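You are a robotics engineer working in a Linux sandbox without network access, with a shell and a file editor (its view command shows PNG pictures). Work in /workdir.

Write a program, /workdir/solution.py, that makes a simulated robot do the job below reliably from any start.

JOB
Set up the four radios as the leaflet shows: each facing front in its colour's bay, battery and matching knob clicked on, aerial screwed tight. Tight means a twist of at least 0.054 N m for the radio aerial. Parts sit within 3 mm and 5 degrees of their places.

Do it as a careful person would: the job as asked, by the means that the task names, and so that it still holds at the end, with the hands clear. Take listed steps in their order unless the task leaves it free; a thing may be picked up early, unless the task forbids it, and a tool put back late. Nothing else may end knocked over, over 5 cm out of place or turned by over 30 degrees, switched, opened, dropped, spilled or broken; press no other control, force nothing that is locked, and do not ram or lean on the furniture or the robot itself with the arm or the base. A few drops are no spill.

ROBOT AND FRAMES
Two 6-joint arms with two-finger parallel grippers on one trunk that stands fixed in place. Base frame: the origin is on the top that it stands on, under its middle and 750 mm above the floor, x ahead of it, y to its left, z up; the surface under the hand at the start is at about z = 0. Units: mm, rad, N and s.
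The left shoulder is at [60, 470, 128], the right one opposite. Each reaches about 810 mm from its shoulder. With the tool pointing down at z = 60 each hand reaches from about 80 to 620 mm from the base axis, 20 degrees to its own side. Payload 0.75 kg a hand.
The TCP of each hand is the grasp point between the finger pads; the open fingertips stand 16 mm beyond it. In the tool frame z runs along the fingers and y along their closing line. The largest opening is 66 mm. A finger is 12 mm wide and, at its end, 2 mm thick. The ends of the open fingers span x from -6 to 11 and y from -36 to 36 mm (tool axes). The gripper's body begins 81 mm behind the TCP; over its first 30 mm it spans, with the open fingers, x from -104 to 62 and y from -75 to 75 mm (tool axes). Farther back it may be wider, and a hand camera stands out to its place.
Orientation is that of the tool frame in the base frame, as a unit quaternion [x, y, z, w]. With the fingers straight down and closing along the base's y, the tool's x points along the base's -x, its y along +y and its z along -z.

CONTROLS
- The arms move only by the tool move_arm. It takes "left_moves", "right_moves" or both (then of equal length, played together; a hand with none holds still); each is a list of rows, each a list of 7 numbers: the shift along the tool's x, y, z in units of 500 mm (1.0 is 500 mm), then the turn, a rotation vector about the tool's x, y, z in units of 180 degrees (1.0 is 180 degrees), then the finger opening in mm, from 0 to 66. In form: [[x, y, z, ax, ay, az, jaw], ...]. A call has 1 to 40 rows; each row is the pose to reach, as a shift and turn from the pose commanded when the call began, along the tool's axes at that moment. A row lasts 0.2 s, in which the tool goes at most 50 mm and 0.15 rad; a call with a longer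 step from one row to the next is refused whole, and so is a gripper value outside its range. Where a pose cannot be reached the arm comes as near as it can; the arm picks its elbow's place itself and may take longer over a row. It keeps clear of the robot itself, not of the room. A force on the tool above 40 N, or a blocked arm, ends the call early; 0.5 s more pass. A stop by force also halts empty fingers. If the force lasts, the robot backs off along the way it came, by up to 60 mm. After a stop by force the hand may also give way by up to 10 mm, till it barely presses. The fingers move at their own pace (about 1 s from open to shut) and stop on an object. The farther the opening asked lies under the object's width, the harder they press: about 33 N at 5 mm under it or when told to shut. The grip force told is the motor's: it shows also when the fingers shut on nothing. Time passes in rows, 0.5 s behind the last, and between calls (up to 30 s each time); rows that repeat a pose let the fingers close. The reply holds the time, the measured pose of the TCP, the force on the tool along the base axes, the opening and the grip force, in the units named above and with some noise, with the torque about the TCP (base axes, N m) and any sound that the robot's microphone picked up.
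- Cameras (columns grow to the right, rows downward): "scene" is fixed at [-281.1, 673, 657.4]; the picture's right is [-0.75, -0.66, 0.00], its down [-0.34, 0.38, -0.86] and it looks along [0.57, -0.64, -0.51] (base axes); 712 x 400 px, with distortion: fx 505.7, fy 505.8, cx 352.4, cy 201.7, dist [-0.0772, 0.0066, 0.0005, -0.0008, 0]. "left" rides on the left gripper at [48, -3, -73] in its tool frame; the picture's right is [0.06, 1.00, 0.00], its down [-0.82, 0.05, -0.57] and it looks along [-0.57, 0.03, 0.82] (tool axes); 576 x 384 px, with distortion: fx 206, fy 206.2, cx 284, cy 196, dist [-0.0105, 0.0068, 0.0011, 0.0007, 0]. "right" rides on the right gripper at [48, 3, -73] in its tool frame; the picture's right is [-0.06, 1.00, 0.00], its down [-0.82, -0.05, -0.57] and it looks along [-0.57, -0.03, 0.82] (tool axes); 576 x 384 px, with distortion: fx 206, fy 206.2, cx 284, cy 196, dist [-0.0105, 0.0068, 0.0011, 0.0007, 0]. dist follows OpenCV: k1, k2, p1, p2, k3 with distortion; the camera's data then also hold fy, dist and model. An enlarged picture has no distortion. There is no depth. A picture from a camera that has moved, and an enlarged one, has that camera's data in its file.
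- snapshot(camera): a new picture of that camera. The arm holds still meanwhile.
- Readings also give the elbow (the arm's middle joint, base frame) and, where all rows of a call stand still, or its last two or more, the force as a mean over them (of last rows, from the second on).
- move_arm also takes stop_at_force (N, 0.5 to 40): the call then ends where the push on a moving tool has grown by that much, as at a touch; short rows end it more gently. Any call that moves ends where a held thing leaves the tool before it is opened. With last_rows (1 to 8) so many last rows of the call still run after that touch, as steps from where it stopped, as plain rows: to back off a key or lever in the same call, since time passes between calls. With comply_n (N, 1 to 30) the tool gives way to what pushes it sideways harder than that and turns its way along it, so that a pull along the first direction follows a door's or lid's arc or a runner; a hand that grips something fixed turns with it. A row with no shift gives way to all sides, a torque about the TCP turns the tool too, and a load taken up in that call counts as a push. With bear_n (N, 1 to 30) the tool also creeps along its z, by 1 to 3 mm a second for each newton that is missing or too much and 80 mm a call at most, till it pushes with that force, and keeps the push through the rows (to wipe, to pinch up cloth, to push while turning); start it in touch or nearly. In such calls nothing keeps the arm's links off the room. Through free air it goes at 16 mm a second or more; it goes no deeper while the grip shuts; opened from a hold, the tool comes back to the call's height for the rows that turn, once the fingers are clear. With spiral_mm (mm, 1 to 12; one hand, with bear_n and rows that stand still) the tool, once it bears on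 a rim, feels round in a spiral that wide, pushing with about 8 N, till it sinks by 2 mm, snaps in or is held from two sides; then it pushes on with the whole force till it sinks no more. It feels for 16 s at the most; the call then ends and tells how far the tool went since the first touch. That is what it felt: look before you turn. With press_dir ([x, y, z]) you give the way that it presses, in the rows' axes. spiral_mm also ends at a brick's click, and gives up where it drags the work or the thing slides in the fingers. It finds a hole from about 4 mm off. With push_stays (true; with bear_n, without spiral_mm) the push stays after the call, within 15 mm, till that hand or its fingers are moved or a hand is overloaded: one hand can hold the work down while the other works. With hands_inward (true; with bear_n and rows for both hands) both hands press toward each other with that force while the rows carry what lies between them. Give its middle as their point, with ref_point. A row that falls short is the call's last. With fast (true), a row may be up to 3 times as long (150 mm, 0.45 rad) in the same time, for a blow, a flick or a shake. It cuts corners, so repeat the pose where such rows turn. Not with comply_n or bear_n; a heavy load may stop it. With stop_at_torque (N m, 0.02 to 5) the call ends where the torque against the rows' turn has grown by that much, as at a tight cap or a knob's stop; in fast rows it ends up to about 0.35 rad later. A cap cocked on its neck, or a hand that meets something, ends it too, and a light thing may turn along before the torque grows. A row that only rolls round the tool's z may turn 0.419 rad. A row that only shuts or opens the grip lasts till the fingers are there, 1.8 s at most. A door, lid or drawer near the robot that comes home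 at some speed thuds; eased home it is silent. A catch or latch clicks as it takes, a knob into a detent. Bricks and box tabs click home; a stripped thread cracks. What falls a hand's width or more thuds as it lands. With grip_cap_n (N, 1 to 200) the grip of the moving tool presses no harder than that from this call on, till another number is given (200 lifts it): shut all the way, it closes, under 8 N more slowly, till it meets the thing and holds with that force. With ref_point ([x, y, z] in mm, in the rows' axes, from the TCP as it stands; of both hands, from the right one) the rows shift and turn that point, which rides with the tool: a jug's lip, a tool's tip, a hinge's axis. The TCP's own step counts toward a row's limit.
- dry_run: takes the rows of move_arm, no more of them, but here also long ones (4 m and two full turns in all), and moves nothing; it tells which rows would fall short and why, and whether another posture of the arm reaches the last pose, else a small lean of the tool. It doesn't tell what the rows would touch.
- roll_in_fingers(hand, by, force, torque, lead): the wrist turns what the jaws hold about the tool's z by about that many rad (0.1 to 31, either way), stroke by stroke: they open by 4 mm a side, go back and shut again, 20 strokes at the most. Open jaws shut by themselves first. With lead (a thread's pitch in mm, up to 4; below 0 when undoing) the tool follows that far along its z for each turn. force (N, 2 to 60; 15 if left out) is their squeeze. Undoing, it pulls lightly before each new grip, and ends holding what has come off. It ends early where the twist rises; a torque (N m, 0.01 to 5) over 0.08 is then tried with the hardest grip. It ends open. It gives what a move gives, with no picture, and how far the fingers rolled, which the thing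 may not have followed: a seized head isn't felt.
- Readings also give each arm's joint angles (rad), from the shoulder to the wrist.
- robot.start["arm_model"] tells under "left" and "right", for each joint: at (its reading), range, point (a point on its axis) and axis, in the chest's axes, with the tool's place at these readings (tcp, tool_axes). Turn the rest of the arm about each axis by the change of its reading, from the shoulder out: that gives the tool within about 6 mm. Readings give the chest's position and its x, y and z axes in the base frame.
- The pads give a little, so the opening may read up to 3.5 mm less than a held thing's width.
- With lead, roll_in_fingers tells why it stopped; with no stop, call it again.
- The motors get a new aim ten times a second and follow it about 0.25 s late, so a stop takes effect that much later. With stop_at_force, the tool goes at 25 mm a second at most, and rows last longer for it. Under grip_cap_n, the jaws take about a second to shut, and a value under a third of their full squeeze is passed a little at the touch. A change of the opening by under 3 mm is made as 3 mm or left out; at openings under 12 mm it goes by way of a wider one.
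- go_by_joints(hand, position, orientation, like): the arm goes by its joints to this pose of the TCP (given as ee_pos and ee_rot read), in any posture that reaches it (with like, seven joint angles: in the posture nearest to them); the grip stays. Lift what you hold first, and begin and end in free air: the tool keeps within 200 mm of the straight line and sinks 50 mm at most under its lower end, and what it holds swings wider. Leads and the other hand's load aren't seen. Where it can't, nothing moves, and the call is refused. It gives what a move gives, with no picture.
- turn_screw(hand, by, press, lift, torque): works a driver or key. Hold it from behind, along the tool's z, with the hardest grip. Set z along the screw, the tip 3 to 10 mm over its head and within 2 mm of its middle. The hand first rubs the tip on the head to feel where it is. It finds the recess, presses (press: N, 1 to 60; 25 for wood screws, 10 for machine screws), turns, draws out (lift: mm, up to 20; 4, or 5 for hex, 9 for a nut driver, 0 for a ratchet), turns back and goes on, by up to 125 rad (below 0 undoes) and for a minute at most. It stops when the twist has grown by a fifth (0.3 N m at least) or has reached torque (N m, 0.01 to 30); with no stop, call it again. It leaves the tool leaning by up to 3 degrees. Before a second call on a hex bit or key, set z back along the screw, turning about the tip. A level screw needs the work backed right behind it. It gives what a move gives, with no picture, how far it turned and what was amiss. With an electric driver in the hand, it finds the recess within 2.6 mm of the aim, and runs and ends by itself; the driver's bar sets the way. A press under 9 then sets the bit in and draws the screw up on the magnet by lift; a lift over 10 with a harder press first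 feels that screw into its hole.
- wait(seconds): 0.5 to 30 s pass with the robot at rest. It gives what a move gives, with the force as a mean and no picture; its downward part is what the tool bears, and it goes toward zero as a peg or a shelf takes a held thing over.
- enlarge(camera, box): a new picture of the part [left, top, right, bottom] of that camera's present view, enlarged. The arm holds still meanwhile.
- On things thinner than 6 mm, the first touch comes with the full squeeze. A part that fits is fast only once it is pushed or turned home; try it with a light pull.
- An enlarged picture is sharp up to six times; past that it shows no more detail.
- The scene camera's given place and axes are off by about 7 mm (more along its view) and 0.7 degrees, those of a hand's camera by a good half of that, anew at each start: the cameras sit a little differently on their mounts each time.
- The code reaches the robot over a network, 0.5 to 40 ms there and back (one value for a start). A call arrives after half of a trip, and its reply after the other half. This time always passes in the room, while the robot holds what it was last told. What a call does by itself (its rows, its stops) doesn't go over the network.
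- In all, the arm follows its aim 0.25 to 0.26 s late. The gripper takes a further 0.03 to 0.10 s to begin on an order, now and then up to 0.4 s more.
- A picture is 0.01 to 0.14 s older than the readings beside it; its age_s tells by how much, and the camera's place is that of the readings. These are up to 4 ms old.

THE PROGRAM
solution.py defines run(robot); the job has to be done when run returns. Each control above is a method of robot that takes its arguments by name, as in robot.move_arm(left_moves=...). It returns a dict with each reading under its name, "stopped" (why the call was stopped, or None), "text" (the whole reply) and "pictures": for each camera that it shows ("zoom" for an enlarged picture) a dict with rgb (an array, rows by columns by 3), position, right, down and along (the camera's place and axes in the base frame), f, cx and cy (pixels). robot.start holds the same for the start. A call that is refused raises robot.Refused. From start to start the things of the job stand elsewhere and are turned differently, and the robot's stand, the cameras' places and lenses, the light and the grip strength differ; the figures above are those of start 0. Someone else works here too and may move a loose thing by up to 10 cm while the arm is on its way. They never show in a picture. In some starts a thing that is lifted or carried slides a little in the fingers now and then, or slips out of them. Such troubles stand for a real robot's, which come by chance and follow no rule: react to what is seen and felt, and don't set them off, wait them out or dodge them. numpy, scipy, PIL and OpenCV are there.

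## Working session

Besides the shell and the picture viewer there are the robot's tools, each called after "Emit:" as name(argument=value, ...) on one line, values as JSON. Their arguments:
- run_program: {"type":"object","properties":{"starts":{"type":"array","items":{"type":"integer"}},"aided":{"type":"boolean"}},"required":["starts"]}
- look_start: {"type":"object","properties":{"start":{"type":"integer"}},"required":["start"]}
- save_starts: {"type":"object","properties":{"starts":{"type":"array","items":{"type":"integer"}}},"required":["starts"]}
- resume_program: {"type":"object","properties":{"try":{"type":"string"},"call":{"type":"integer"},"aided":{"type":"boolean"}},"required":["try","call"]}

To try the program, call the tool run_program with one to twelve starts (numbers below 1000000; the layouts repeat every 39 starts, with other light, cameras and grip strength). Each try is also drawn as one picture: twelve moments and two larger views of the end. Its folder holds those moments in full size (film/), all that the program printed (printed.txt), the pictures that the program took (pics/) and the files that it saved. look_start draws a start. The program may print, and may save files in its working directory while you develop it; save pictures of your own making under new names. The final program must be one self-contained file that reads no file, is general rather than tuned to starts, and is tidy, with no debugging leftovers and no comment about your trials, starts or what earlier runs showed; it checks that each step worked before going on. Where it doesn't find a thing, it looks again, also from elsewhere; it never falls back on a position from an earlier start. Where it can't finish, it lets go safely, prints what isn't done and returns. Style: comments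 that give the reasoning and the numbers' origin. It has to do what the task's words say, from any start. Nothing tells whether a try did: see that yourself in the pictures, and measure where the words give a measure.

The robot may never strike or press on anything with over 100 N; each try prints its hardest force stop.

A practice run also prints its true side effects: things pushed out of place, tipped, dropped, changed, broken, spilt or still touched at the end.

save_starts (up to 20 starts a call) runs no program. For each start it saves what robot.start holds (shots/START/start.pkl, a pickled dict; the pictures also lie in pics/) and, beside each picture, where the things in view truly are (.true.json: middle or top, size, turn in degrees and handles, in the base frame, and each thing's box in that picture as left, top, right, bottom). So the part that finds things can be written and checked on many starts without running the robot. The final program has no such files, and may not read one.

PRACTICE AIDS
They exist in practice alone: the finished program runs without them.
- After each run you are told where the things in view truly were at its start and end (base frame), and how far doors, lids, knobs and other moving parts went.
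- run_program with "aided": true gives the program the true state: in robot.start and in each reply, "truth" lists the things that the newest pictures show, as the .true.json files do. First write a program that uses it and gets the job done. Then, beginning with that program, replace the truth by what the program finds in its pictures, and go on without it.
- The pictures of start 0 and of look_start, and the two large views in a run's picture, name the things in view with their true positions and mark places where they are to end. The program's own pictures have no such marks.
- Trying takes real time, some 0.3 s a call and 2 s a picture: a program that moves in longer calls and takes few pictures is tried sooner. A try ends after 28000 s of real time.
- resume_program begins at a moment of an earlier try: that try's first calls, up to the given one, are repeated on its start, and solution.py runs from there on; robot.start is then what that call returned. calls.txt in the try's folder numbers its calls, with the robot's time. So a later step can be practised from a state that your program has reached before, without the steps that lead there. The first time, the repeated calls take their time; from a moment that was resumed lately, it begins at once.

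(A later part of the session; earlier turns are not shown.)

```bash
cd /workdir; cat src/a_base.py src/b_arm.py
```

```text
"""Sets up four radios in their charger: radios, batteries, knobs, aerials, in the leaflet's order.

The arms' readings are off by degrees and the fits leave about a millimetre of room, so everything
rests on the hand cameras: models of the parts are fitted to the edges in the pictures, first to
calibrate each arm, then from close by before every grasp and every insertion.
Units are mm, rad and N unless a name or comment says degrees. Poses are 4 x 4 matrices.
"""
import itertools
import math
import re

import cv2
import numpy as np
from scipy.optimize import least_squares, nnls
from scipy.spatial.transform import Rotation

DEG = math.pi / 180
X, Y, Z = np.eye(3)


class Trouble(Exception):
    """A step did not work; the text says which."""


class DeadEnd(Trouble):
    """Trying again at once would change nothing."""


class Lost(Trouble):
    """A part is not where it was thought to be."""

    def __init__(self, part, where='where it was'):
        super().__init__(f'the {part} is not {where}')
        self.part = part


# ---------------------------------------------------------------- poses

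def pose(rotation=None, position=(0, 0, 0)):
    T = np.eye(4)
    T[:3, 3] = position
    if rotation is not None:
        T[:3, :3] = rotation
    return T


def turn(vector):
    return cv2.Rodrigues(np.asarray(vector, float))[0]


def shift(x=0.0, y=0.0, z=0.0):
    return pose(None, (x, y, z))


def upright(x, y, z, yaw):
    return pose(turn(Z * yaw), (x, y, z))


def inverse(T):
    return pose(T[:3, :3].T, -T[:3, :3].T @ T[:3, 3])


def apply(T, points):
    return np.asarray(points, float) @ T[:3, :3].T + T[:3, 3]


def from_twist(v):
    return pose(turn(v[3:]), v[:3])


def to_twist(T):
    return np.r_[T[:3, 3], Rotation.from_matrix(T[:3, :3]).as_rotvec()]


def yaw_of(T):
    return math.atan2(T[1, 0], T[0, 0])


def tilt_of(T):
    return math.acos(min(1.0, T[2, 2]))


def unit(v):
    return v / np.maximum(np.linalg.norm(v, axis=-1, keepdims=True), 1e-9)


def wrap(angle):
    return (angle + math.pi) % (2 * math.pi) - math.pi


def lattice(radius, step, first=X, second=Y):
    line = np.arange(-radius, radius + 0.01, step)
    return np.array([a * first + b * second for a in line for b in line])


def axes_pose(axes, position):
    """Pose from three rounded axes, made orthonormal again."""
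    u, _, v = np.linalg.svd(np.transpose(axes))
    return pose(u @ v, position)


def camera_pose(picture):
    return axes_pose([picture['right'], picture['down'], picture['along']], picture['position'])


def hand_down(position, yaw):
    """Tool pose with the fingers straight down and the camera on the side that yaw points to."""
    return pose(turn(Z * yaw) @ np.diag([1.0, -1.0, -1.0]), position)


# ---------------------------------------------------------------- one arm

JOINTS = [0, 1, 3, 4, 5, 6]     # the third of the seven readings is no joint
WRIST = 200.0                   # from the wrist's centre to the TCP (arm model)
STRETCH = 600.0                 # shoulder to wrist: 606 when straight, less a margin
ELBOW_CRANK = 0.197             # the elbow's reading when the arm is straight (arm model)
BENDS = (25 * DEG, 118 * DEG)   # of the wrist: straight it is singular, and its stop is at 126 degrees
ROLL_LIMIT = 164 * DEG          # the robot allows the last joint 170 degrees each way
FINGERTIP = 16.0
PAD_X = 2.6                     # the middle of the pads lies this far along the tool's x
# Friction holds a joint until its command leads by about this much. These are three quarters of
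# the measured leads, so that making up for them errs on the short side.
PLAY = np.array([0.17, 0.80, 0.50, 0.18, 0.28, 0.20]) * DEG
STIFFNESS = np.array([120, 120, 120, 50, 55, 13]) * 1000.0      # N mm/rad, measured by pushing on the table


class Chain:
    """The nominal kinematics given in robot.start."""

    def __init__(self, start, side):
        model, chest = start['arm_model'][side], np.array(start['chest position'])
        # The left arm is the right one's mirror image; its joints are counted the other way to treat both alike.
        self.sense = np.array([-1, 1, 1, -1, 1, -1]) if side == 'left' else np.ones(6)
        self.at = self.angles(model['at'])
        self.points = np.array(model['point'])[JOINTS] + chest
        self.axes = unit(np.array(model['axis'])[JOINTS]) * self.sense[:, None]
        self.tool = axes_pose(model['tool_axes'], model['tcp'] + chest)
        self.shoulder = self.points[1]

    def angles(self, readings):
        return np.array(readings)[JOINTS] * self.sense

    def forward(self, q):
        """The tool's pose, and each joint's axis and a point on it."""
        T, axes, points = np.eye(4), [], []
        for axis, point, angle in zip(self.axes, self.points, q - self.at):
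            axes.append(T[:3, :3] @ axis)
            points.append(apply(T, point))
            R = turn(axis * angle)
            T = T @ pose(R, point - R @ point)
        return T @ self.tool, np.array(axes), np.array(points)

    def solve(self, goal, q):
        """Joint angles for a pose, by Newton's method from q."""
        for _ in range(40):
            T, axes, points = self.forward(q)
            spin = to_twist(goal @ inverse(T))[3:]
            error = np.r_[goal[:3, 3] - T[:3, 3], WRIST * spin]
            if np.abs(error).max() < 2e-3:
                break
            J = np.r_[np.cross(axes, T[:3, 3] - points).T, WRIST * axes.T]
            step = np.linalg.solve(J.T @ J + np.eye(6), J.T @ error)
            q = q + step / max(1.0, np.abs(step).max() / 0.4)
        return q

    def overhang(self, q):
        """How far the hand hangs out from the shoulder and elbow (m): their load goes with it."""
        T, axes, points = self.forward(q)
        return np.array([axes[j] @ np.cross(T[:3, 3] - points[j], -Z) if j in (1, 2) else 0.0
                         for j in range(6)]) / 1000


class Arm:
    """Moves one hand to true poses, given a calibration of its readings."""

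    # The calibration: joint offsets, shift and turn of the arm's foot, shift and turn of the camera
    # on its mount, sag of shoulder and elbow per metre of overhang. SPREAD is what to expect of each.
    SPREAD = np.r_[[2.5 * DEG] * 6, [6.0] * 3, [0.7 * DEG] * 3, [4.0] * 3, [0.5 * DEG] * 3, [1.5 * DEG] * 2]

    def __init__(self, robot, side):
        self.robot, self.side = robot, side
        self.sign = 1 if side == 'left' else -1
        self.chain = Chain(robot.start, side)
        self.cal = np.zeros(len(self.SPREAD))
        self.sounds = []            # heard since the present step began
        self.take_readings(robot.start)
        self.mount = inverse(self.read) @ camera_pose(robot.start['pictures'][side])
        self.jaw = 66.0
        self.held = None
        self.white = None           # the table's colour in this camera
        self.mount_misfit = None    # how well a pose of the camera explains the fingers' edges
        self.forget_command()

    def take_readings(self, reply):
        side = self.side
        self.read = pose(Rotation.from_quat(reply[side + '_ee_rot']).as_matrix(), reply[side + '_ee_pos'])
        # The pose is read more finely than the joints, so their angles are worked out from it.
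        self.q = self.chain.solve(self.read, self.chain.angles(reply[side + '_joint angles']))
        self.force = np.array(reply[side + '_wrist_force'])
        self.width = reply[side + '_gripper_width']
        self.reply = reply
        self.sounds += re.findall(r'\b(snap|click|pop)\b', reply['text'])

    @property
    def clicked(self):
        """A push fit snaps as it takes, and pops as it comes off again."""
        return bool(self.sounds) and self.sounds[-1] != 'pop'

    @property
    def lead(self):
        """By how much the joints' commands are ahead of their readings, apart from the play."""
        return self.aim_q - self.q - self.play * PLAY

    def forget_command(self):
        """Rows count from the commanded pose, which is never told; after a stop it is near the tool."""
        self.aim, self.aim_q, self.play = self.read.copy(), self.q.copy(), np.zeros(6)

    def offsets(self, q, cal):
        return cal[:6] + np.r_[0, cal[18:20], 0, 0, 0] * self.chain.overhang(q)

    def foot(self, cal):
        return shift(*self.chain.shoulder) @ from_twist(cal[6:12]) @ shift(*-self.chain.shoulder)

    def tool_at(self, q, cal=None):
        cal = self.cal if cal is None else cal
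        return self.foot(cal) @ self.chain.forward(q + self.offsets(q, cal))[0]

    def eye(self, cal=None):
        """The camera's true pose in the tool frame."""
        return self.mount @ from_twist((self.cal if cal is None else cal)[12:18])

    @property
    def tool(self):
        return self.tool_at(self.q)

    def joints_for(self, goal, near=None):
        """Readings at which the tool is truly at goal: near given ones, else elbow up, wrist unwound."""
        if near is None:
            out = goal[:3, 3] - WRIST * goal[:3, 2] - self.chain.shoulder
            bearing = math.atan2(out[1], out[0])
            bend = math.acos(min(np.linalg.norm(out) / 606, 0.995))
            shoulder = math.acos(unit(out)[2]) - bend - ELBOW_CRANK
            elbow = 2 * bend + ELBOW_CRANK
            seed = np.array([bearing, shoulder, elbow, 0.0, math.pi - shoulder - elbow,
                             wrap(bearing - yaw_of(goal) + math.pi)])
        else:
            seed = near + self.offsets(near, self.cal)
        true = self.chain.solve(inverse(self.foot(self.cal)) @ goal, seed)
        q = true - self.offsets(true - self.offsets(true, self.cal), self.cal)
        if near is None:
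            q[5] = wrap(q[5])
        return q

    def stretch(self, goal):
        return np.linalg.norm(apply(goal, -WRIST * Z) - apply(self.foot(self.cal), self.chain.shoulder))

    def bend(self, goal):
        """About the angle between forearm and fingers. Upper arm and forearm are of nearly one length."""
        out = apply(goal, -WRIST * Z) - apply(self.foot(self.cal), self.chain.shoulder)
        forearm = turn(unit(np.cross(Z, out)) * math.acos(min(np.linalg.norm(out) / 606, 1))) @ unit(out)
        return math.acos(np.clip(forearm @ goal[:3, 2], -1, 1))

    def reaches(self, goal):
        """Can the hand take this pose, however it is tilted, with every joint well within its range?"""
        if not (130 < self.stretch(goal) < STRETCH and BENDS[0] < self.bend(goal) < BENDS[1]):
            return False
        q = self.joints_for(goal)
        return abs(q[3]) < 100 * DEG and q[4] > 0 and abs(q[5]) < ROLL_LIMIT

    def roll_at(self, goal):
        """About what the last joint reads at a pose with the fingers down."""
        out = goal[:3, 3] - apply(self.foot(self.cal), self.chain.shoulder)
        return wrap(math.atan2(out[1], out[0]) - yaw_of(goal) + math.pi - self.cal[5])

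    def tip(self):
        """The end of the fingers or the foot of what they hold, in the tool frame."""
        if self.held is None:
            return FINGERTIP * Z
        return self.held.in_hand[:3, 3]

    def leaned(self, goal):
        """The pose itself, or, if that is beyond the arm, leaned outward about its tip just enough."""
        tip = apply(goal, self.tip())
        axis = unit(np.cross(tip - self.chain.shoulder, Z))
        step = shift(*tip) @ pose(turn(axis * 0.25 * DEG)) @ shift(*-tip)
        for _ in range(200):
            if self.stretch(goal) <= STRETCH and self.bend(goal) <= BENDS[1]:
                break
            goal = step @ goal
        return goal

    def rows(self, aims, jaw):
        twists = [to_twist(inverse(self.aim) @ T) for T in aims]
        return {self.side + '_moves': [[float(v) for v in (*t[:3] / 500, *t[3:] / math.pi, jaw)] for t in twists]}

    def may_go(self, goal, opening):
        """Asks the robot whether it would let the hand come down to goal and stray 6 mm from there."""
        ends = [self.joints_for(shift(*d) @ goal) for d in (70 * Z, 35 * Z, 6 * X, 6 * Y, -6 * X, -6 * Y, -4 * Z)]
        way = list(np.linspace(self.q, ends[0], 7)[1:-1])
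        aims = [self.chain.forward(q + self.lead)[0] for q in way + ends]
        text = self.robot.dry_run(**self.rows(aims, opening))['text']
        return all(int(row) <= len(way) for row in re.findall(r'\d+', text.split('(')[0]))

    def send(self, aims, **options):
        """Plays commanded poses as rows. False if the robot ended the call early."""
        for first in range(0, len(aims), 40):
            part = aims[first:first + 40]
            self.take_readings(self.robot.move_arm(**self.rows(part, self.jaw), **options))
            if self.reply['stopped'] or 'out of reach' in self.reply['text']:
                self.forget_command()
                return False
            self.aim = part[-1]
            self.aim_q = self.chain.solve(self.aim, self.q)
        return True

    def command(self, path):
        """Plays a list of commanded joint angles, in rows of 48 mm and 0.145 rad at most."""
        aims, last = [], self.aim
        for q in path:
            aim = self.chain.forward(q)[0]
            step = to_twist(inverse(last) @ aim)
            count = math.ceil(max(np.linalg.norm(step[:3]) / 48, np.linalg.norm(step[3:]) / 0.145, 0.5))
            aims += [last @ from_twist(step * (k + 1) / count) for k in range(count)]
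            last = aim
        return self.send(aims)

    def follow(self, path, least=0.05 * DEG):
        """Leads the joints through a list of readings. A joint that turns back is first taken across
        its play, or the joints would set off one after the other and the tool would swerve."""
        lead, wanted, commands = self.lead, self.q.copy(), []
        for q in path:
            moves = np.abs(q - wanted) > least
            self.play = np.where(moves, np.sign(q - wanted), self.play)
            wanted = np.where(moves, q, wanted)
            commands.append(wanted + lead + self.play * PLAY)
        return self.command(commands)

    def move(self, goal, pace=35.0):
        """Straight to a true pose, at pace mm a row, easing in and out."""
        goal, here = self.leaned(goal), self.tool
        end = self.joints_for(goal)
        end[5] = np.clip(end[5], -ROLL_LIMIT - 3 * DEG, ROLL_LIMIT + 3 * DEG)
        way = goal[:3, 3] - here[:3, 3]
        angle = max(abs(end[5] - self.q[5]), np.linalg.norm(to_twist(inverse(here) @ goal)[3:]))
        count = math.ceil(1.3 * max(np.linalg.norm(way) / pace, angle / 0.13, 0.5))
        path, q = [], self.q
        for s in np.arange(1, count) / count:
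            s -= 0.5 * math.sin(2 * math.pi * s) / (2 * math.pi)
            T = self.tool_at(self.q + s * (end - self.q))
            q = self.joints_for(self.leaned(pose(T[:3, :3], here[:3, 3] + s * way)), q)
            path.append(q)
        return self.follow(path + [end])

    def swing(self, goal):
        """To goal by the joints, ending elbow up. From a straight arm, rows may bend the elbow either way."""
        q, like = self.joints_for(goal), np.zeros(7)
        T, like[JOINTS] = self.chain.forward(q)[0], q * self.chain.sense
        quaternion = Rotation.from_matrix(T[:3, :3]).as_quat()
        self.take_readings(self.robot.go_by_joints(hand=self.side, position=T[:3, 3].tolist(),
                                                   orientation=quaternion.tolist(), like=like.tolist()))
        self.forget_command()

    def miss(self, goal):
        """What the tip lacks of its place at the tool pose goal: shift and turn along the base axes."""
        here = self.tool
        return np.r_[apply(goal, self.tip()) - apply(here, self.tip()), to_twist(goal @ inverse(here))[3:]]

    def nudge(self, goal):
        """One small step toward goal. A joint goes on in its last direction exactly but turns back
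        only roughly, so turning back has to earn its cost."""
        within = np.array([0.45, 0.45, 2.0, 0.6 * DEG, 0.6 * DEG, 0.6 * DEG])    # errors that count alike
        _, axes, points = self.chain.forward(self.q)
        J = np.r_[np.cross(axes, apply(self.read, self.tip()) - points).T, axes.T] / within[:, None]
        error, best = self.miss(goal) / within, None
        for back in itertools.product((False, True), repeat=6):
            signs = np.where(self.play < 0, -1, 1) * np.where(back, -1, 1)
            sizes, rest = nnls(np.r_[J * signs, np.eye(6) / DEG * 0.5], np.r_[error, np.zeros(6)])
            cost = rest ** 2 + np.dot(back, [1, 1, 3, 1, 3, 0.5])
            if best is None or cost < best[0]:
                best = cost, sizes * signs
        return self.follow([self.q + best[1]], least=0.01 * DEG)

    def glide(self, goal, touch=math.inf):
        """Sinks to goal in steps of 3 mm, steering on the way: joints that keep moving hold a line far
        better than joints that are corrected from rest. Ends early once the tool bears touch N more."""
        height, free = -self.miss(goal)[2], self.force[2]
        for above in np.linspace(height, 0, max(1, round(height / 3)) + 1)[1:]:
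            if not self.nudge(self.leaned(shift(z=above) @ goal)) or self.force[2] - free > touch:
                break

    def land(self, goal):
        """Sinks to goal, or up to 10 mm beyond, until the hand stands still and bears on something. The
        last step is taken back, so that little push is left when the fingers open or shut."""
        free = self.force[2]
        for above in np.arange(-self.miss(goal)[2] - 2.5, -10, -2.5):
            height, aim = self.tool[2, 3], self.aim_q
            self.nudge(self.leaned(shift(z=above) @ goal))
            # Friction alone can look like a light touch, so one counts only near the goal.
            is_still = height - self.tool[2, 3] < 1.0
            if self.force[2] - free > ((2.5 if above < 4 else 7) if is_still else 12):
                self.command([aim])
                break

    def leads(self, force):
        """By how much the joints' commands have to lead for the tip to push straight down with that force.
        A command that only lay deeper would make the soft joints push outward too."""
        _, axes, points = self.chain.forward(self.q)
        return np.cross(axes, apply(self.read, self.tip()) - points) @ -Z * force / STIFFNESS

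    def ease(self):
        """Takes back a push that is left in the command, or the hand would drop when it lets go. It goes by
        halves: the joints are up to twice as stiff on the way back, and a pull would undo a click."""
        for _ in range(4):
            if self.force[2] > 4:
                self.command([self.aim_q - self.leads((self.force[2] - 1) / 2)])

    def push(self, goal, force):
        """Pushes down toward goal, harder by steps, until something clicks or bears force N."""
        lead, load, height = self.lead, 0.0, math.inf
        for _ in range(30):
            done = self.clicked     # the click comes a millimetre or two before the end
            before, height = height, -self.miss(goal)[2]
            load += 3.0 if before - height < 1 else 0.0
            q = self.joints_for(self.leaned(shift(z=height - 2) @ goal), self.q)
            if not self.command([q + lead + self.leads(load)]):
                return
            if done or self.force[2] > force or load > 1.5 * force or height < -6:
                break
        self.play[:] = 0
        self.command([self.q + lead])

    def press(self, force, seconds=2.4, **options):
        """Creeps along the tool's z until it pushes with that force."""
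        self.send([self.aim] * round(seconds / 0.2), bear_n=force, **options)
        self.forget_command()

    def roll(self, angle, step=0.4, **options):
        """Turns the last joint alone, by step a row, so that the hand keeps its place. Gives how far it got."""
        before, count = self.q[5], math.ceil(abs(angle) / step)
        self.play[5] = np.sign(angle)
        self.send([self.aim @ pose(turn(Z * angle * (k + 1) / count)) for k in range(count)], **options)
        return self.q[5] - before

    def grip(self, opening):
        self.jaw = float(opening)
        self.send([self.aim] * 2)
```

```bash
cd /workdir; sed -n 1,520p src/e_job.py
```

```text
# ---------------------------------------------------------------- the job

class Fit:
    """How a kind of part is held and where it belongs on the part that carries it."""

    def __init__(self, centre, off_axis, closing, width, opening, seat, entry, sunk):
        self.centre = np.array(centre, float)   # where the TCP goes, in the part's frame
        self.off_axis = off_axis                # that point's place along the tool's x
        self.closing = closing                  # tool yaws that put the pads on its faces; None if round
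        self.width, self.opening = width, opening
        self.seat = seat
        self.entry = entry                      # height over the seat at which it first meets its carrier
        self.sunk = sunk                        # and below which it stands by itself and may be let go

    def grasp(self, yaw):
        return hand_down(self.centre, yaw) @ shift(x=-self.off_axis)

    def fills(self, opening):
        """Is this what shut fingers read on the part? The pads give by up to 3.5 mm."""
        return self.width - 5 < opening < self.width + 2


FITS = {
    # By the tower's front and back, clear of the button on its side.
    'radio': Fit((0, TOWER_Y, 88), PAD_X, (0, math.pi), 21.5, 36, None, CHARGER_TOP - BAY_FLOOR, 3),
    # By its narrow sides, which stay free when it is home.
    'battery': Fit((0, 0, 88), PAD_X, (math.pi / 2, -math.pi / 2), 52, 63, shift(0, 12.0, 6.0), 36, 20),
    # The fingertips end 3.5 mm over its foot.
    'knob': Fit((0, 0, 19.5), PAD_X, None, 16.5, 28, shift(*SHAFT, TOWER_TOP), SHAFT_TOP - TOWER_TOP, 4.5),
    # Near the wrist's axis, for rolling, and with the fingertips higher than the knob beside it.
    'aerial': Fit((0, 0, 36), 1.0, None, 14, 26, shift(*STUD, TOWER_TOP), STUD_TOP - TOWER_TOP, 6.0),
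}
# Where a part that does not stand may be taken, best first, and its width there: a flat one across x or across y.
GRIPS = {
    'radio': ([((0, TOWER_Y, 88), 48), ((0, 0, 28), 56)], [((0, TOWER_Y, 88), 21.5)]),
    'battery': ([((0, 0, 78), 52), ((0, 0, 48), 52), ((0, -2, 14), 48)], [((0, 0, 78), 17), ((0, 0, 48), 17)]),
    'knob': [((0, 0, 11), 16.5)],
    'aerial': [((0, 0, 22), 14), ((0, 0, 46), 10.5), ((0, 0, 6), 14), ((0, 0, 55), 10)],
}
SNAP_FITS = ('battery', 'knob')
TIGHTEN = 0.08          # N m: well over the 0.054 asked for, and under the 0.14 at which the fingers slip
THREAD = 6 * math.pi    # the aerial seats after three turns
SLACK = 12.0            # beyond STRETCH, a lean of up to 3 degrees still reaches
LEANS = 7 * DEG         # a part that is tilted farther is not taken from straight above

# The hand behind its fingers, in the tool frame: the rail, the camera, the block opposite it, the wrist.
HAND = np.array([(x, y, z) for x in (-24, 0, 24) for y in np.linspace(-75, 75, 11) for z in (-81, -111)]
                + [(x, y, z) for x, z in ((36, -76), (50, -65), (63, -79)) for y in (-12, 12)]
                + [(x, y, z) for x, z in ((-58, -108), (-80, -106), (-104, -105), (-108, -130)) for y in (-24, 0, 24)]
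                + [(x, y, z) for x in (-35, 35) for y in (-35, 35) for z in (-150, -190, -230)], float)


def finger_points(opening):
    corners = finger_corners(opening)
    finger = np.concatenate([corners[:4] + f * (corners[4:] - corners[:4]) for f in np.linspace(0, 1, 9)])
    return np.r_[finger, finger * (1, -1, 1)]


def is_among(arm, T, known, within):
    """Is this arm's tool pose T in a list of arms and poses, to within so many rad and 12 mm?"""
    return any(arm is other and np.all(np.abs(T - U)[:3] < (within, within, within, 12)) for other, U in known)


class Hold:
    """A way to take a part that does not stand: grasp is the tool's pose in the part's frame."""

    def __init__(self, arm, grasp, width, opening, gap=0.0, merit=0.0):
        self.arm, self.grasp, self.width, self.opening = arm, grasp, width, opening
        self.gap, self.merit = gap, merit

    def flats(self, shape):
        """The attitudes in which this hold can lay a part down, with the closing line level."""
        closing = self.grasp[:3, 1]
        if abs(closing[2]) > 0.7:       # held by its ends
            return [shape.resting((hand_down(Z, 0) @ inverse(self.grasp))[:3, :3])]
        return [shape.resting(turn(closing * side * DEG)) for side in (90, -90)]


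class Job:
    def __init__(self, robot):
        self.robot = robot
        self.arms = [Arm(robot, 'right'), Arm(robot, 'left')]
        self.charger = Part('charger', CHARGER)
        self.parts = []         # everything whose place is known
        self.fixtures = [Part('feet', FEET, T=np.eye(4)), Part('mast', MAST, T=pose(turn(-19 * DEG * Y), 100 * Z)),
                         Part('leaflet', LEAFLET, T=pose(turn(30 * DEG * Y), TABLE[1, 0] * X))]
        self.active = None      # the one arm that may be away from its resting place

    # ---- looking

    def snapshot(self, arm):
        return View(arm, self.robot.snapshot(camera=arm.side)['pictures'][arm.side])

    def enlarge(self, arm, box):
        return View(arm, self.robot.enlarge(camera=arm.side, box=[int(v) for v in box])['pictures']['zoom'])

    def zoom(self, arm, points, margin):
        """An enlarged picture that takes in these points and margin mm around them."""
        lens = self.robot.start['pictures'][arm.side]
        size = np.array(lens['rgb'].shape[1::-1])
        seen = apply(inverse(arm.tool @ arm.eye()), points)
        depth = np.maximum(seen[:, 2:], 20)
        pixels = (lens['cx'], lens['cy']) + lens['f'] * seen[:, :2] / depth
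        low, high = (pixels - lens['f'] * margin / depth).min(0), (pixels + lens['f'] * margin / depth).max(0)
        half = size / 2 * np.clip(np.max((high - low) / size), 1 / 6, 1)
        middle = np.clip((low + high) / 2, half, size - half)
        return self.enlarge(arm, np.r_[middle - half, middle + half])

    def view_pose(self, arm, target, distance, yaw, pitch=0.0, roll=0.0):
        """Tool pose that puts target into the band of the picture above the fingers."""
        R = hand_down(target, yaw)[:3, :3] @ turn((roll, pitch, 0))
        sight = turn(-6 * DEG * Y) @ Z
        return pose(R, target - R @ (arm.mount[:3, 3] + distance * sight))

    def look_from(self, arm, T):
        self.travel(arm, T)
        return self.snapshot(arm)

    def check_standing(self, arm, part):
        """Measures a part from where the hand is now. False if it is not about where it was."""
        view = self.zoom(arm, apply(part.T, part.shape.edges[:, :3]), 12)
        yaws = (0,) if part.shape.is_round else (0, -5, 5, -10, 10)
        score, T = max((scan([view], part, part.T @ upright(0, 0, 0, yaw * DEG), lattice(12, 1), self.parts)
                        for yaw in yaws), key=lambda hit: hit[0])
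        sighting = Sighting(view, part, T, spread(3, 1.2, 0.3, 4), self.parts)
        # Of a fitted part, which cannot have gone far, a strip may be all that shows. Grey on the grey
        # table scores 0.58 at best.
        if sighting.support < 0.6 or (score < (0.35 if part.tint == 'grey' else 0.45) and part.home is None):
            return False
        part.T = sighting.T
        return True

    def check_charger(self, arm, x):
        """Measures the charger around the place x on its long axis."""
        view = self.snapshot(arm)
        sighting = Sighting(view, self.charger, self.charger.T, spread(3, 1.2, 0.3, 1), self.parts, (4, 3, 2, 1, 1))
        if sighting.support < 0.55:
            return False
        view = self.zoom(arm, apply(sighting.T, [(x + dx, y, CHARGER_TOP) for dx in (-60, 60) for y in (-50, 50)]), 5)
        close = Sighting(view, self.charger, sighting.T, spread(1, 0.7, 0.2, 0.3), self.parts, (1.5, 1, 0.7, 0.7))
        self.charger.T = close.T if close.support > 0.55 else sighting.T
        return True

    def check_held(self, arm, least=0.4):
        """Measures how the part sits in the fingers. It can only have slid or swung between the pads."""
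        part = arm.held
        if arm.width < 5:
            raise self.dropped(arm)
        # One picture tells a knob's distance only to 2 mm, so its height is mostly kept.
        doubt = spread(2, 0.3, 0.7, 3) if part.name == 'knob' else spread(2, 2, 3, 3)
        swings = (0,) if part.name == 'knob' else (0, -7, 7, -14, 14)
        moves = [pose(turn(swing * DEG * Y), (0, 0, slide)) for swing in swings for slide in range(-6, 28, 3)]
        for _ in range(3):
            view = self.zoom(arm, apply(arm.tool @ part.in_hand, part.shape.edges[:, :3]), 6)
            best = kept = Sighting(view, part, view.tool @ part.in_hand, doubt, self.parts)

            def merit(sighting):
                """A pose far from the last has to fit much better, and must not show less of the part:
                with half of it hidden, many fit a little."""
                far = np.linalg.norm(sighting.T[:3, 3] - kept.T[:3, 3]) > 4
                return sighting.support * min(1, sighting.count / (0.7 * kept.count + 1)) - (0.25 if far else 0.05)

            if kept.support < (0.9 if part.name == 'aerial' else 0.75):
                other = max((Sighting(view, part, view.tool @ move @ part.in_hand, doubt, self.parts)
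                             for move in moves + [shift(x=-2.5), shift(x=2.5)]), key=merit)
                best = other if merit(other) > kept.support else kept
            part.in_hand = inverse(view.tool) @ best.T
            if best is kept:
                break
        if best.support < least:
            raise Lost(part, 'to be made out in the fingers')

    def dropped(self, arm):
        part = arm.held
        self.hand_off(arm)
        return Lost(part, 'in the fingers any more')

    # ---- survey

    def survey_charger(self, arm):
        """Finds the charger and calibrates the arm on it. Gives the sightings."""
        sightings = []

        def sight(view):
            guess = charger_from_labels(view)
            if guess is None and len(sightings) >= 3:
                guess = self.charger.T
            if guess is not None:
                sighting = Sighting(view, self.charger, guess, spread(10, 10, 4, 4), reaches=(5, 4, 3, 2, 1, 1))
                if sighting.support > 0.6:
                    sightings.append(sighting)
                    if self.charger.T is None:
                        self.charger.T = upright(*sighting.T[:2, 3], 0, yaw_of(sighting.T))
                        self.parts.append(self.charger)
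                    calibrate(arm, sightings, [self.charger] if arm is self.arms[0] else [])

        for x, y, yaw in ((255, 150, 180), (170, 150, 180), (340, 150, 180), (250, 60, 90), (250, 60, -90)):
            view = self.look_from(arm, self.view_pose(arm, (x, arm.sign * y, CHARGER_TOP), 340, yaw * DEG))
            if arm.mount_misfit is None:
                fingers = []
                for opening in (24, 66):
                    arm.grip(opening)
                    fingers.append(self.enlarge(arm, (200, 100, 380, 220)))
                calibrate_mount(arm, fingers)
                view.update()
            sight(view)
            if sightings:
                break
        else:
            raise Trouble('the charger was not found')
        # Views along it, from both sides, across it and leaning, so that every joint takes several angles.
        for along, distance, yaw, pitch, roll in ((40, 250, 0, 0, 0), (20, 270, 0, -18, 0), (20, 260, 0, 12, -15),
                                                  (80, 240, 90, 0, 0), (60, 240, 180, 0, 0), (30, 270, 180, 10, 15)):
            middle, axis = apply(self.charger.T, (0, -8, CHARGER_TOP)), self.charger.T[:3, 0]
            target = middle + along * axis * np.sign(axis @ (arm.chain.shoulder - middle))
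            yaw = yaw_of(self.charger.T) + (90 + yaw) * DEG
            sight(self.look_from(arm, self.view_pose(arm, target, distance, yaw, pitch * DEG, roll * DEG)))
        if len(sightings) < 4:
            raise Trouble(f'the {arm.side} arm could not be calibrated')
        return sightings

    @staticmethod
    def room(points, things):
        """The least gap between the points and those of the things that are not in a hand."""
        return min((thing.shape.distance(apply(inverse(thing.T), points)).min()
                    for thing in things if thing.in_hand is None), default=math.inf)

    def is_free(self, part, T, gap=4):
        """Could the part be at T without being inside another?"""
        axis = apply(T, np.outer(np.linspace(4, part.shape.height, 6), Z))
        return self.room(axis, [other for other in self.parts if other is not part and other.name != 'board']) > gap

    def level_at(self, points):
        """The height of the table, a board or the charger under each point."""
        points = np.atleast_2d(points)
        levels = np.zeros(len(points))
        for part in self.parts:
            if part.name in ('board', 'charger'):
                under = part.shape.distance(apply(inverse(part.T), np.c_[points[:, :2], levels * 0 + 4])) < 0
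                levels[under] = part.shape.height
        return levels

    def on_board(self, views, part, board):
        """Free places on a board where the part may stand in these views, with their scores, best first."""
        spots = likely_spots(views, part, ground_grid(board.T[:2, 3], 135, BOARD_TOP), 8)
        spots = [spot for spot in spots if self.is_free(part, shift(*spot))][:5 if part.shape.is_round else 3]
        return [hit for hit in search(views, part, spots, self.parts) if self.is_free(part, hit[1])]

    def in_holders(self, views, T):
        """The aerials and batteries that a board at T would hold, each with its best places."""
        found = []
        for x, (name, shape, offset) in itertools.product(RING_X, HOLDERS):
            part = Part(name, shape, T=T @ shift(x + offset[0], RING_Y + offset[1], BOARD_TOP))
            part.buried = HOLDER_HEIGHT
            if self.is_free(part, part.T):
                found.append((part, search(views, part, [part.T[:3, 3]], self.parts, [yaw_of(part.T) / DEG])))
        return found

    def survey_board(self, arm, sightings):
        """Finds the board on this arm's side and the parts on it, and calibrates the arm on them as well."""
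        views, found, board = [], [], Part('board', BOARD)

        def add(part, hits):
            # A knob is so small that a corner of the radio of its colour scores up to 0.6 too.
            if hits and hits[0][0] > (0.72 if part.name == 'knob' else 0.45):
                part.T = hits[0][1]
                found.append(part)
                self.parts.append(part)

        for stations in (((215, 310, 180), (340, 310, 180), (290, 240, 90), (290, 380, 90)),
                         ((180, 220, 150), (380, 220, 210), (180, 400, 210), (380, 400, 150))):
            views += [self.look_from(arm, self.view_pose(arm, (x, arm.sign * y, 40), 310, arm.sign * yaw * DEG))
                      for x, y, yaw in stations]
            if board.T is None:
                T = board_outline(views, (280, arm.sign * 310))
                if T is None:
                    continue
                board.T = max((T, T @ upright(0, 0, 0, math.pi)),
                              key=lambda T: sum(hits[0][0] for _, hits in self.in_holders(views, T)))
                self.parts.append(board)
                self.fixtures.append(Part('holders', SOCKETS, T=board.T))
            for part, hits in self.in_holders(views, board.T):
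                add(part, hits)
            for part in self.missing():
                if part.colour:
                    add(part, self.on_board(views, part, board))
            for reaches in ((4, 3, 2, 1.5), (2, 1.5, 1)):
                more = [Sighting(view, part, part.T, spread(3, 2, 0.7, 3), self.parts, reaches)
                        for view in views for part in found]
                movable = found + ([self.charger] if arm is self.arms[0] else [])
                calibrate(arm, sightings + [s for s in more if s.support > 0.6], movable)
            if len(found) >= 8:
                break

    def missing(self):
        """Those of the sixteen parts whose place is not known."""
        parts = []
        for name, shape in (('radio', RADIO), ('battery', BATTERY), ('knob', KNOB), ('aerial', AERIAL)):
            known = [part.colour for part in self.parts if part.name == name]
            if shape.tint is None:
                parts += [Part(name, shape, colour) for colour in COLOURS if colour not in known]
            else:
                parts += [Part(name, shape) for _ in COLOURS[len(known):]]
        return parts

    # ---- looking again

    def stations(self, target, distance, pitch):
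        """Sends the nearer hand to look at target from four sides, as far as there is room for it."""
        arm = self.arms[int(target[1] > 0)]
        arm.jaw = 66.0 if arm.held is None else arm.jaw
        for bearing in (180, 90, 0, -90):
            poses = (self.view_pose(arm, target, distance, (bearing + aside) * DEG, (pitch - more) * DEG)
                     for more in (0, 15) for aside in (0, 25, -25))
            for T in poses:
                if arm.reaches(T) and self.clearance(T, 66) > 20 and self.is_allowed(arm, T, 66):
                    self.travel(arm, T)
                    yield arm
                    break

    def likely_poses(self, views, part, middle):
        """Poses within 150 mm of middle in which the part may rest, at different places, best first."""
        step = 3 if part.name == 'knob' else 5
        maps, hits = [EdgeMap(view, part, self.parts, 0.6 * step) for view in views], []
        for tile in lattice(120, 60) + (*middle, 0):
            if np.any(np.abs(tile[:2] - np.clip(tile[:2], *TABLE)) > 10):
                continue
            if np.max(tint_map(views, part.tint, ground_grid(tile, 36, self.level_at(tile)[0]), [12 * Z])) < 0.3:
                continue
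            slides = lattice(30, step)
            slides[:, 2] = self.level_at(tile + slides)
            slides = np.r_[slides, slides + HOLDER_HEIGHT * Z]
            for ring in attitudes(part):
                hits.append(max((sweep(maps, part, shift(*tile) @ T, slides) for T in ring), key=lambda hit: hit[0]))
        poses = []
        for score, T in sorted(hits, key=lambda hit: -hit[0]):
            if score > 0.35 and all(np.linalg.norm(apply(T - other, part.shape.middle)) > 25 for other in poses):
                poses.append(T)
        return poses

    def find_charger(self):
        for x, y in ((255, 60), (255, -60)):
            for arm in self.stations(np.array([x, y, CHARGER_TOP]), 340, 0):
                view = self.snapshot(arm)
                guess = charger_from_labels(view)
                if guess is not None:
                    self.charger.T = upright(*guess[:2, 3], 0, yaw_of(guess))
                    self.settle(self.charger)
                    if self.check_charger(arm, 0):
                        return self.settle(self.charger)
        raise DeadEnd('the charger was not found again')

    def find(self, part):
        """Looks for a part that was moved or dropped: around its last place, then all over the table."""
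        last = np.clip(part.middle[:2], *TABLE) if part.T is not None else np.array([280, 0])
        places = sorted(itertools.product((90, 300), (-350, -117, 117, 350)), key=lambda p: np.linalg.norm(p - last))
        around = self.parts + [thing for thing in self.fixtures if thing.shape is SOCKETS]     # may hide some of it

        def possible(T):
            return apply(T, part.shape.corners)[:, 2].min() > -5 and self.is_free(part, T, -3)

        for x, y in [last] + places:
            views = [self.snapshot(arm) for arm in self.stations(np.array([max(x, 90), y, 30]), 310, 0)]
            poses = [T for T in self.likely_poses(views, part, (x, y)) if self.is_free(part, T, -6)] if views else []
            for T in poses[:3]:
                middle = apply(T, part.shape.middle)
                close = [self.zoom(arm, [middle], 30 + part.shape.height / 3)
                         for arm in self.stations(middle, 240, -15)]
                if close:
                    merit, T = identify(close, part, middle, self.level_at(middle)[0], around, possible)
                    if merit > 0.63:    # between a true fit (0.7 and more) and stray edges (under 0.6)
                        return self.take_as(part, T)
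        if part in self.parts:
            self.parts.remove(part)
        raise DeadEnd(f'the {part} was not found')

    def take_as(self, part, T):
        """Notes where a part was found. One that stands is on a level surface, or in a holder."""
        part.T, part.buried = T, 0.0
        if tilt_of(T) < LEANS:
            level = self.level_at(T[:3, 3])[0]
            part.T = upright(*T[:2, 3], level if T[2, 3] < level + 7 else T[2, 3], yaw_of(T))
            if self.room(apply(part.T, [5 * Z]), self.fixtures) < -3:
                part.buried = HOLDER_HEIGHT

    # ---- moving about

    def raised(self, arm, T):
        """The tool pose T, or so much higher that the fingers and what they hold pass over everything."""
        tops = [apply(part.T, part.shape.corners)[:, 2].max() for part in self.parts if part.in_hand is None]
        safe = max(tops + [BOARD_TOP + RADIO.height]) + 22      # the tool may sag by 10 mm on the way
        points = [FINGERTIP * Z] if arm.held is None else apply(arm.held.in_hand, arm.held.shape.corners)
        return shift(z=max(0.0, safe - apply(T, points)[:, 2].min())) @ T

    @staticmethod
    def from_body(arm, point):
        """The level way to a point from the mast or the arm's own foot, whichever is nearer."""
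        return min((point * (1, 1, 0), (point - arm.chain.shoulder) * (1, 1, 0)), key=np.linalg.norm)

    def is_allowed(self, arm, T, opening):
        """The robot stops a hand that nears its body; within 230 mm of that it is asked beforehand."""
        if min(np.linalg.norm(self.from_body(arm, apply(T, -back * Z))) for back in (0, WRIST)) > 230:
            return True
        self.use(arm)
        return arm.may_go(T, opening)

    def move(self, arm, T, pace=35.0):
        for attempt in range(3):
            if attempt:
                # The robot has kept the hand off its body, and from there only lets it move away.
                away = unit(self.from_body(arm, apply(arm.tool, -90 * Z)))
                arm.move(shift(*15 * attempt * away + 8 * Z) @ arm.tool, 10)
            if arm.move(T, pace):
                return
            if arm.held is not None and 'left the tool' in arm.reply['text']:
                raise self.dropped(arm)
            if arm.reply['stopped']:
                break
            if np.linalg.norm(arm.miss(arm.leaned(T))[:3]) < 12:
                return
        raise Trouble(f'the {arm.side} arm was stopped on its way')

    def rise(self, arm):
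        above = self.raised(arm, arm.tool)
        if above[2, 3] - arm.tool[2, 3] > 10:
            self.move(arm, above, 20)

    def rest(self, arm):
        T = hand_down((280, arm.sign * 430, 290), math.pi)
        self.rise(arm)
        # STRETCH keeps the elbow 0.28 from straight, but the arm may stand straighter at the outset.
        if arm.q[2] < ELBOW_CRANK + 0.14:
            arm.swing(T)
        self.move(arm, T)

    def use(self, arm):
        """Sends the other arm out of this one's way."""
        if self.active not in (None, arm):
            self.rest(self.active)
        self.active = arm

    def travel(self, arm, T):
        """Up, across over everything, and down to T."""
        self.use(arm)
        self.rise(arm)
        above = self.raised(arm, T)
        if arm.held is not None and above[2, 3] - arm.tool[2, 3] > 35:
            self.move(arm, shift(z=above[2, 3] - arm.tool[2, 3]) @ arm.tool, 20)    # room to swing it upright
        self.move(arm, above)
        if above[2, 3] - T[2, 3] > 1:
            self.move(arm, T, 20)

    def clearance(self, T, opening, part=None, level=0.0):
        """The least gap between the hand at T, or on its way down there, and the things around. The
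        fingers may come near to the part and to the surface, at that level, on which it rests."""
        things = [thing for thing in self.parts + self.fixtures if thing is not part]
        fingers, hand = (np.concatenate([apply(T, points) + z * Z for z in (0, 25, 50)])
                         for points in (finger_points(opening), HAND))
        return min(self.room(fingers, [thing for thing in things if thing.shape.height > level + 3]),
                   self.room(hand, things), hand[:, 2].min())

    def approach(self, arm, part, T, opening):
        """Travels to T, from where the part is measured. As far as there is room, the fingers are wide
        open, out of the picture; else they have the given opening, or stay higher."""
        for lift, jaw in itertools.product(range(0, 121, 15), (66, opening)):
            if self.clearance(shift(z=lift) @ T, jaw, part) > 8:
                break
        arm.jaw = float(jaw)
        self.travel(arm, shift(z=lift) @ T)

    def grasps(self, part, T, goal=None, slack=0.0):
        """The ways to hold the part at T and, without letting go, at goal: (merit, arm, tool pose in the
        part's frame). Room for the fingers counts most, then a bent arm and an unwound wrist."""
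        fit, ways = FITS[part.name], []
        for arm, yaw in itertools.product(self.arms, fit.closing or np.arange(0, 360, 15) * DEG):
            grasp = fit.grasp(yaw)
            tools = [T @ grasp] + ([] if goal is None else [shift(z=5) @ goal @ grasp])
            far = max(arm.stretch(tool) for tool in tools)
            # A round part may arrive at any yaw.
            rolls = [abs(arm.roll_at(tool)) for tool in tools[:1 if part.shape.is_round else 2]]
            if far > STRETCH + slack or max(rolls) > ROLL_LIMIT or is_among(arm, tools[0], part.tried, 0.3):
                continue
            gap = self.clearance(tools[0], fit.opening, part, T[2, 3])
            if gap > 2:
                # A battery's pocket shows only to a camera behind the radio.
                merit = min(gap, 12) - 0.5 * rolls[0] - far / 100 + 2 * (part.name == 'battery' and yaw > 0)
                ways.append((merit, arm, grasp))
        ways.sort(key=lambda way: -way[0])
        while T is part.T and ways and not self.is_allowed(ways[0][1], T @ ways[0][2], fit.opening):
            ways.pop(0)
        return ways

    # ---- taking and putting

    def seat_of(self, part, carrier):
        if part.name == 'radio':
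            return carrier.T @ shift(BAY_X[COLOURS.index(part.colour)], BAY_Y, BAY_FLOOR)
        return carrier.T @ FITS[part.name].seat

    def pick(self, arm, part, grasp):
        """Takes the part a little way up. False if it slid in the fingers and was set back."""
        fit = FITS[part.name]
        over = part.shape.height - (fit.centre[2] - FINGERTIP)      # lifts the fingertips to its top
        part.tried.append((arm, part.T @ grasp))
        self.approach(arm, part, shift(z=over + 22) @ part.T @ grasp, fit.opening)
        if not self.check_standing(arm, part):
            raise Lost(part)
        arm.grip(fit.opening)
        place = self.levelled(part.T)
        T = place @ grasp
        self.move(arm, shift(z=over + 8) @ T, 10)
        arm.nudge(arm.leaned(shift(z=over + 4) @ T))
        self.move(arm, shift(z=9) @ T, 10)
        arm.glide(T)
        arm.grip(0)
        if not fit.fills(arm.width):
            arm.grip(fit.opening)
            raise Lost(part)
        buried = part.buried
```

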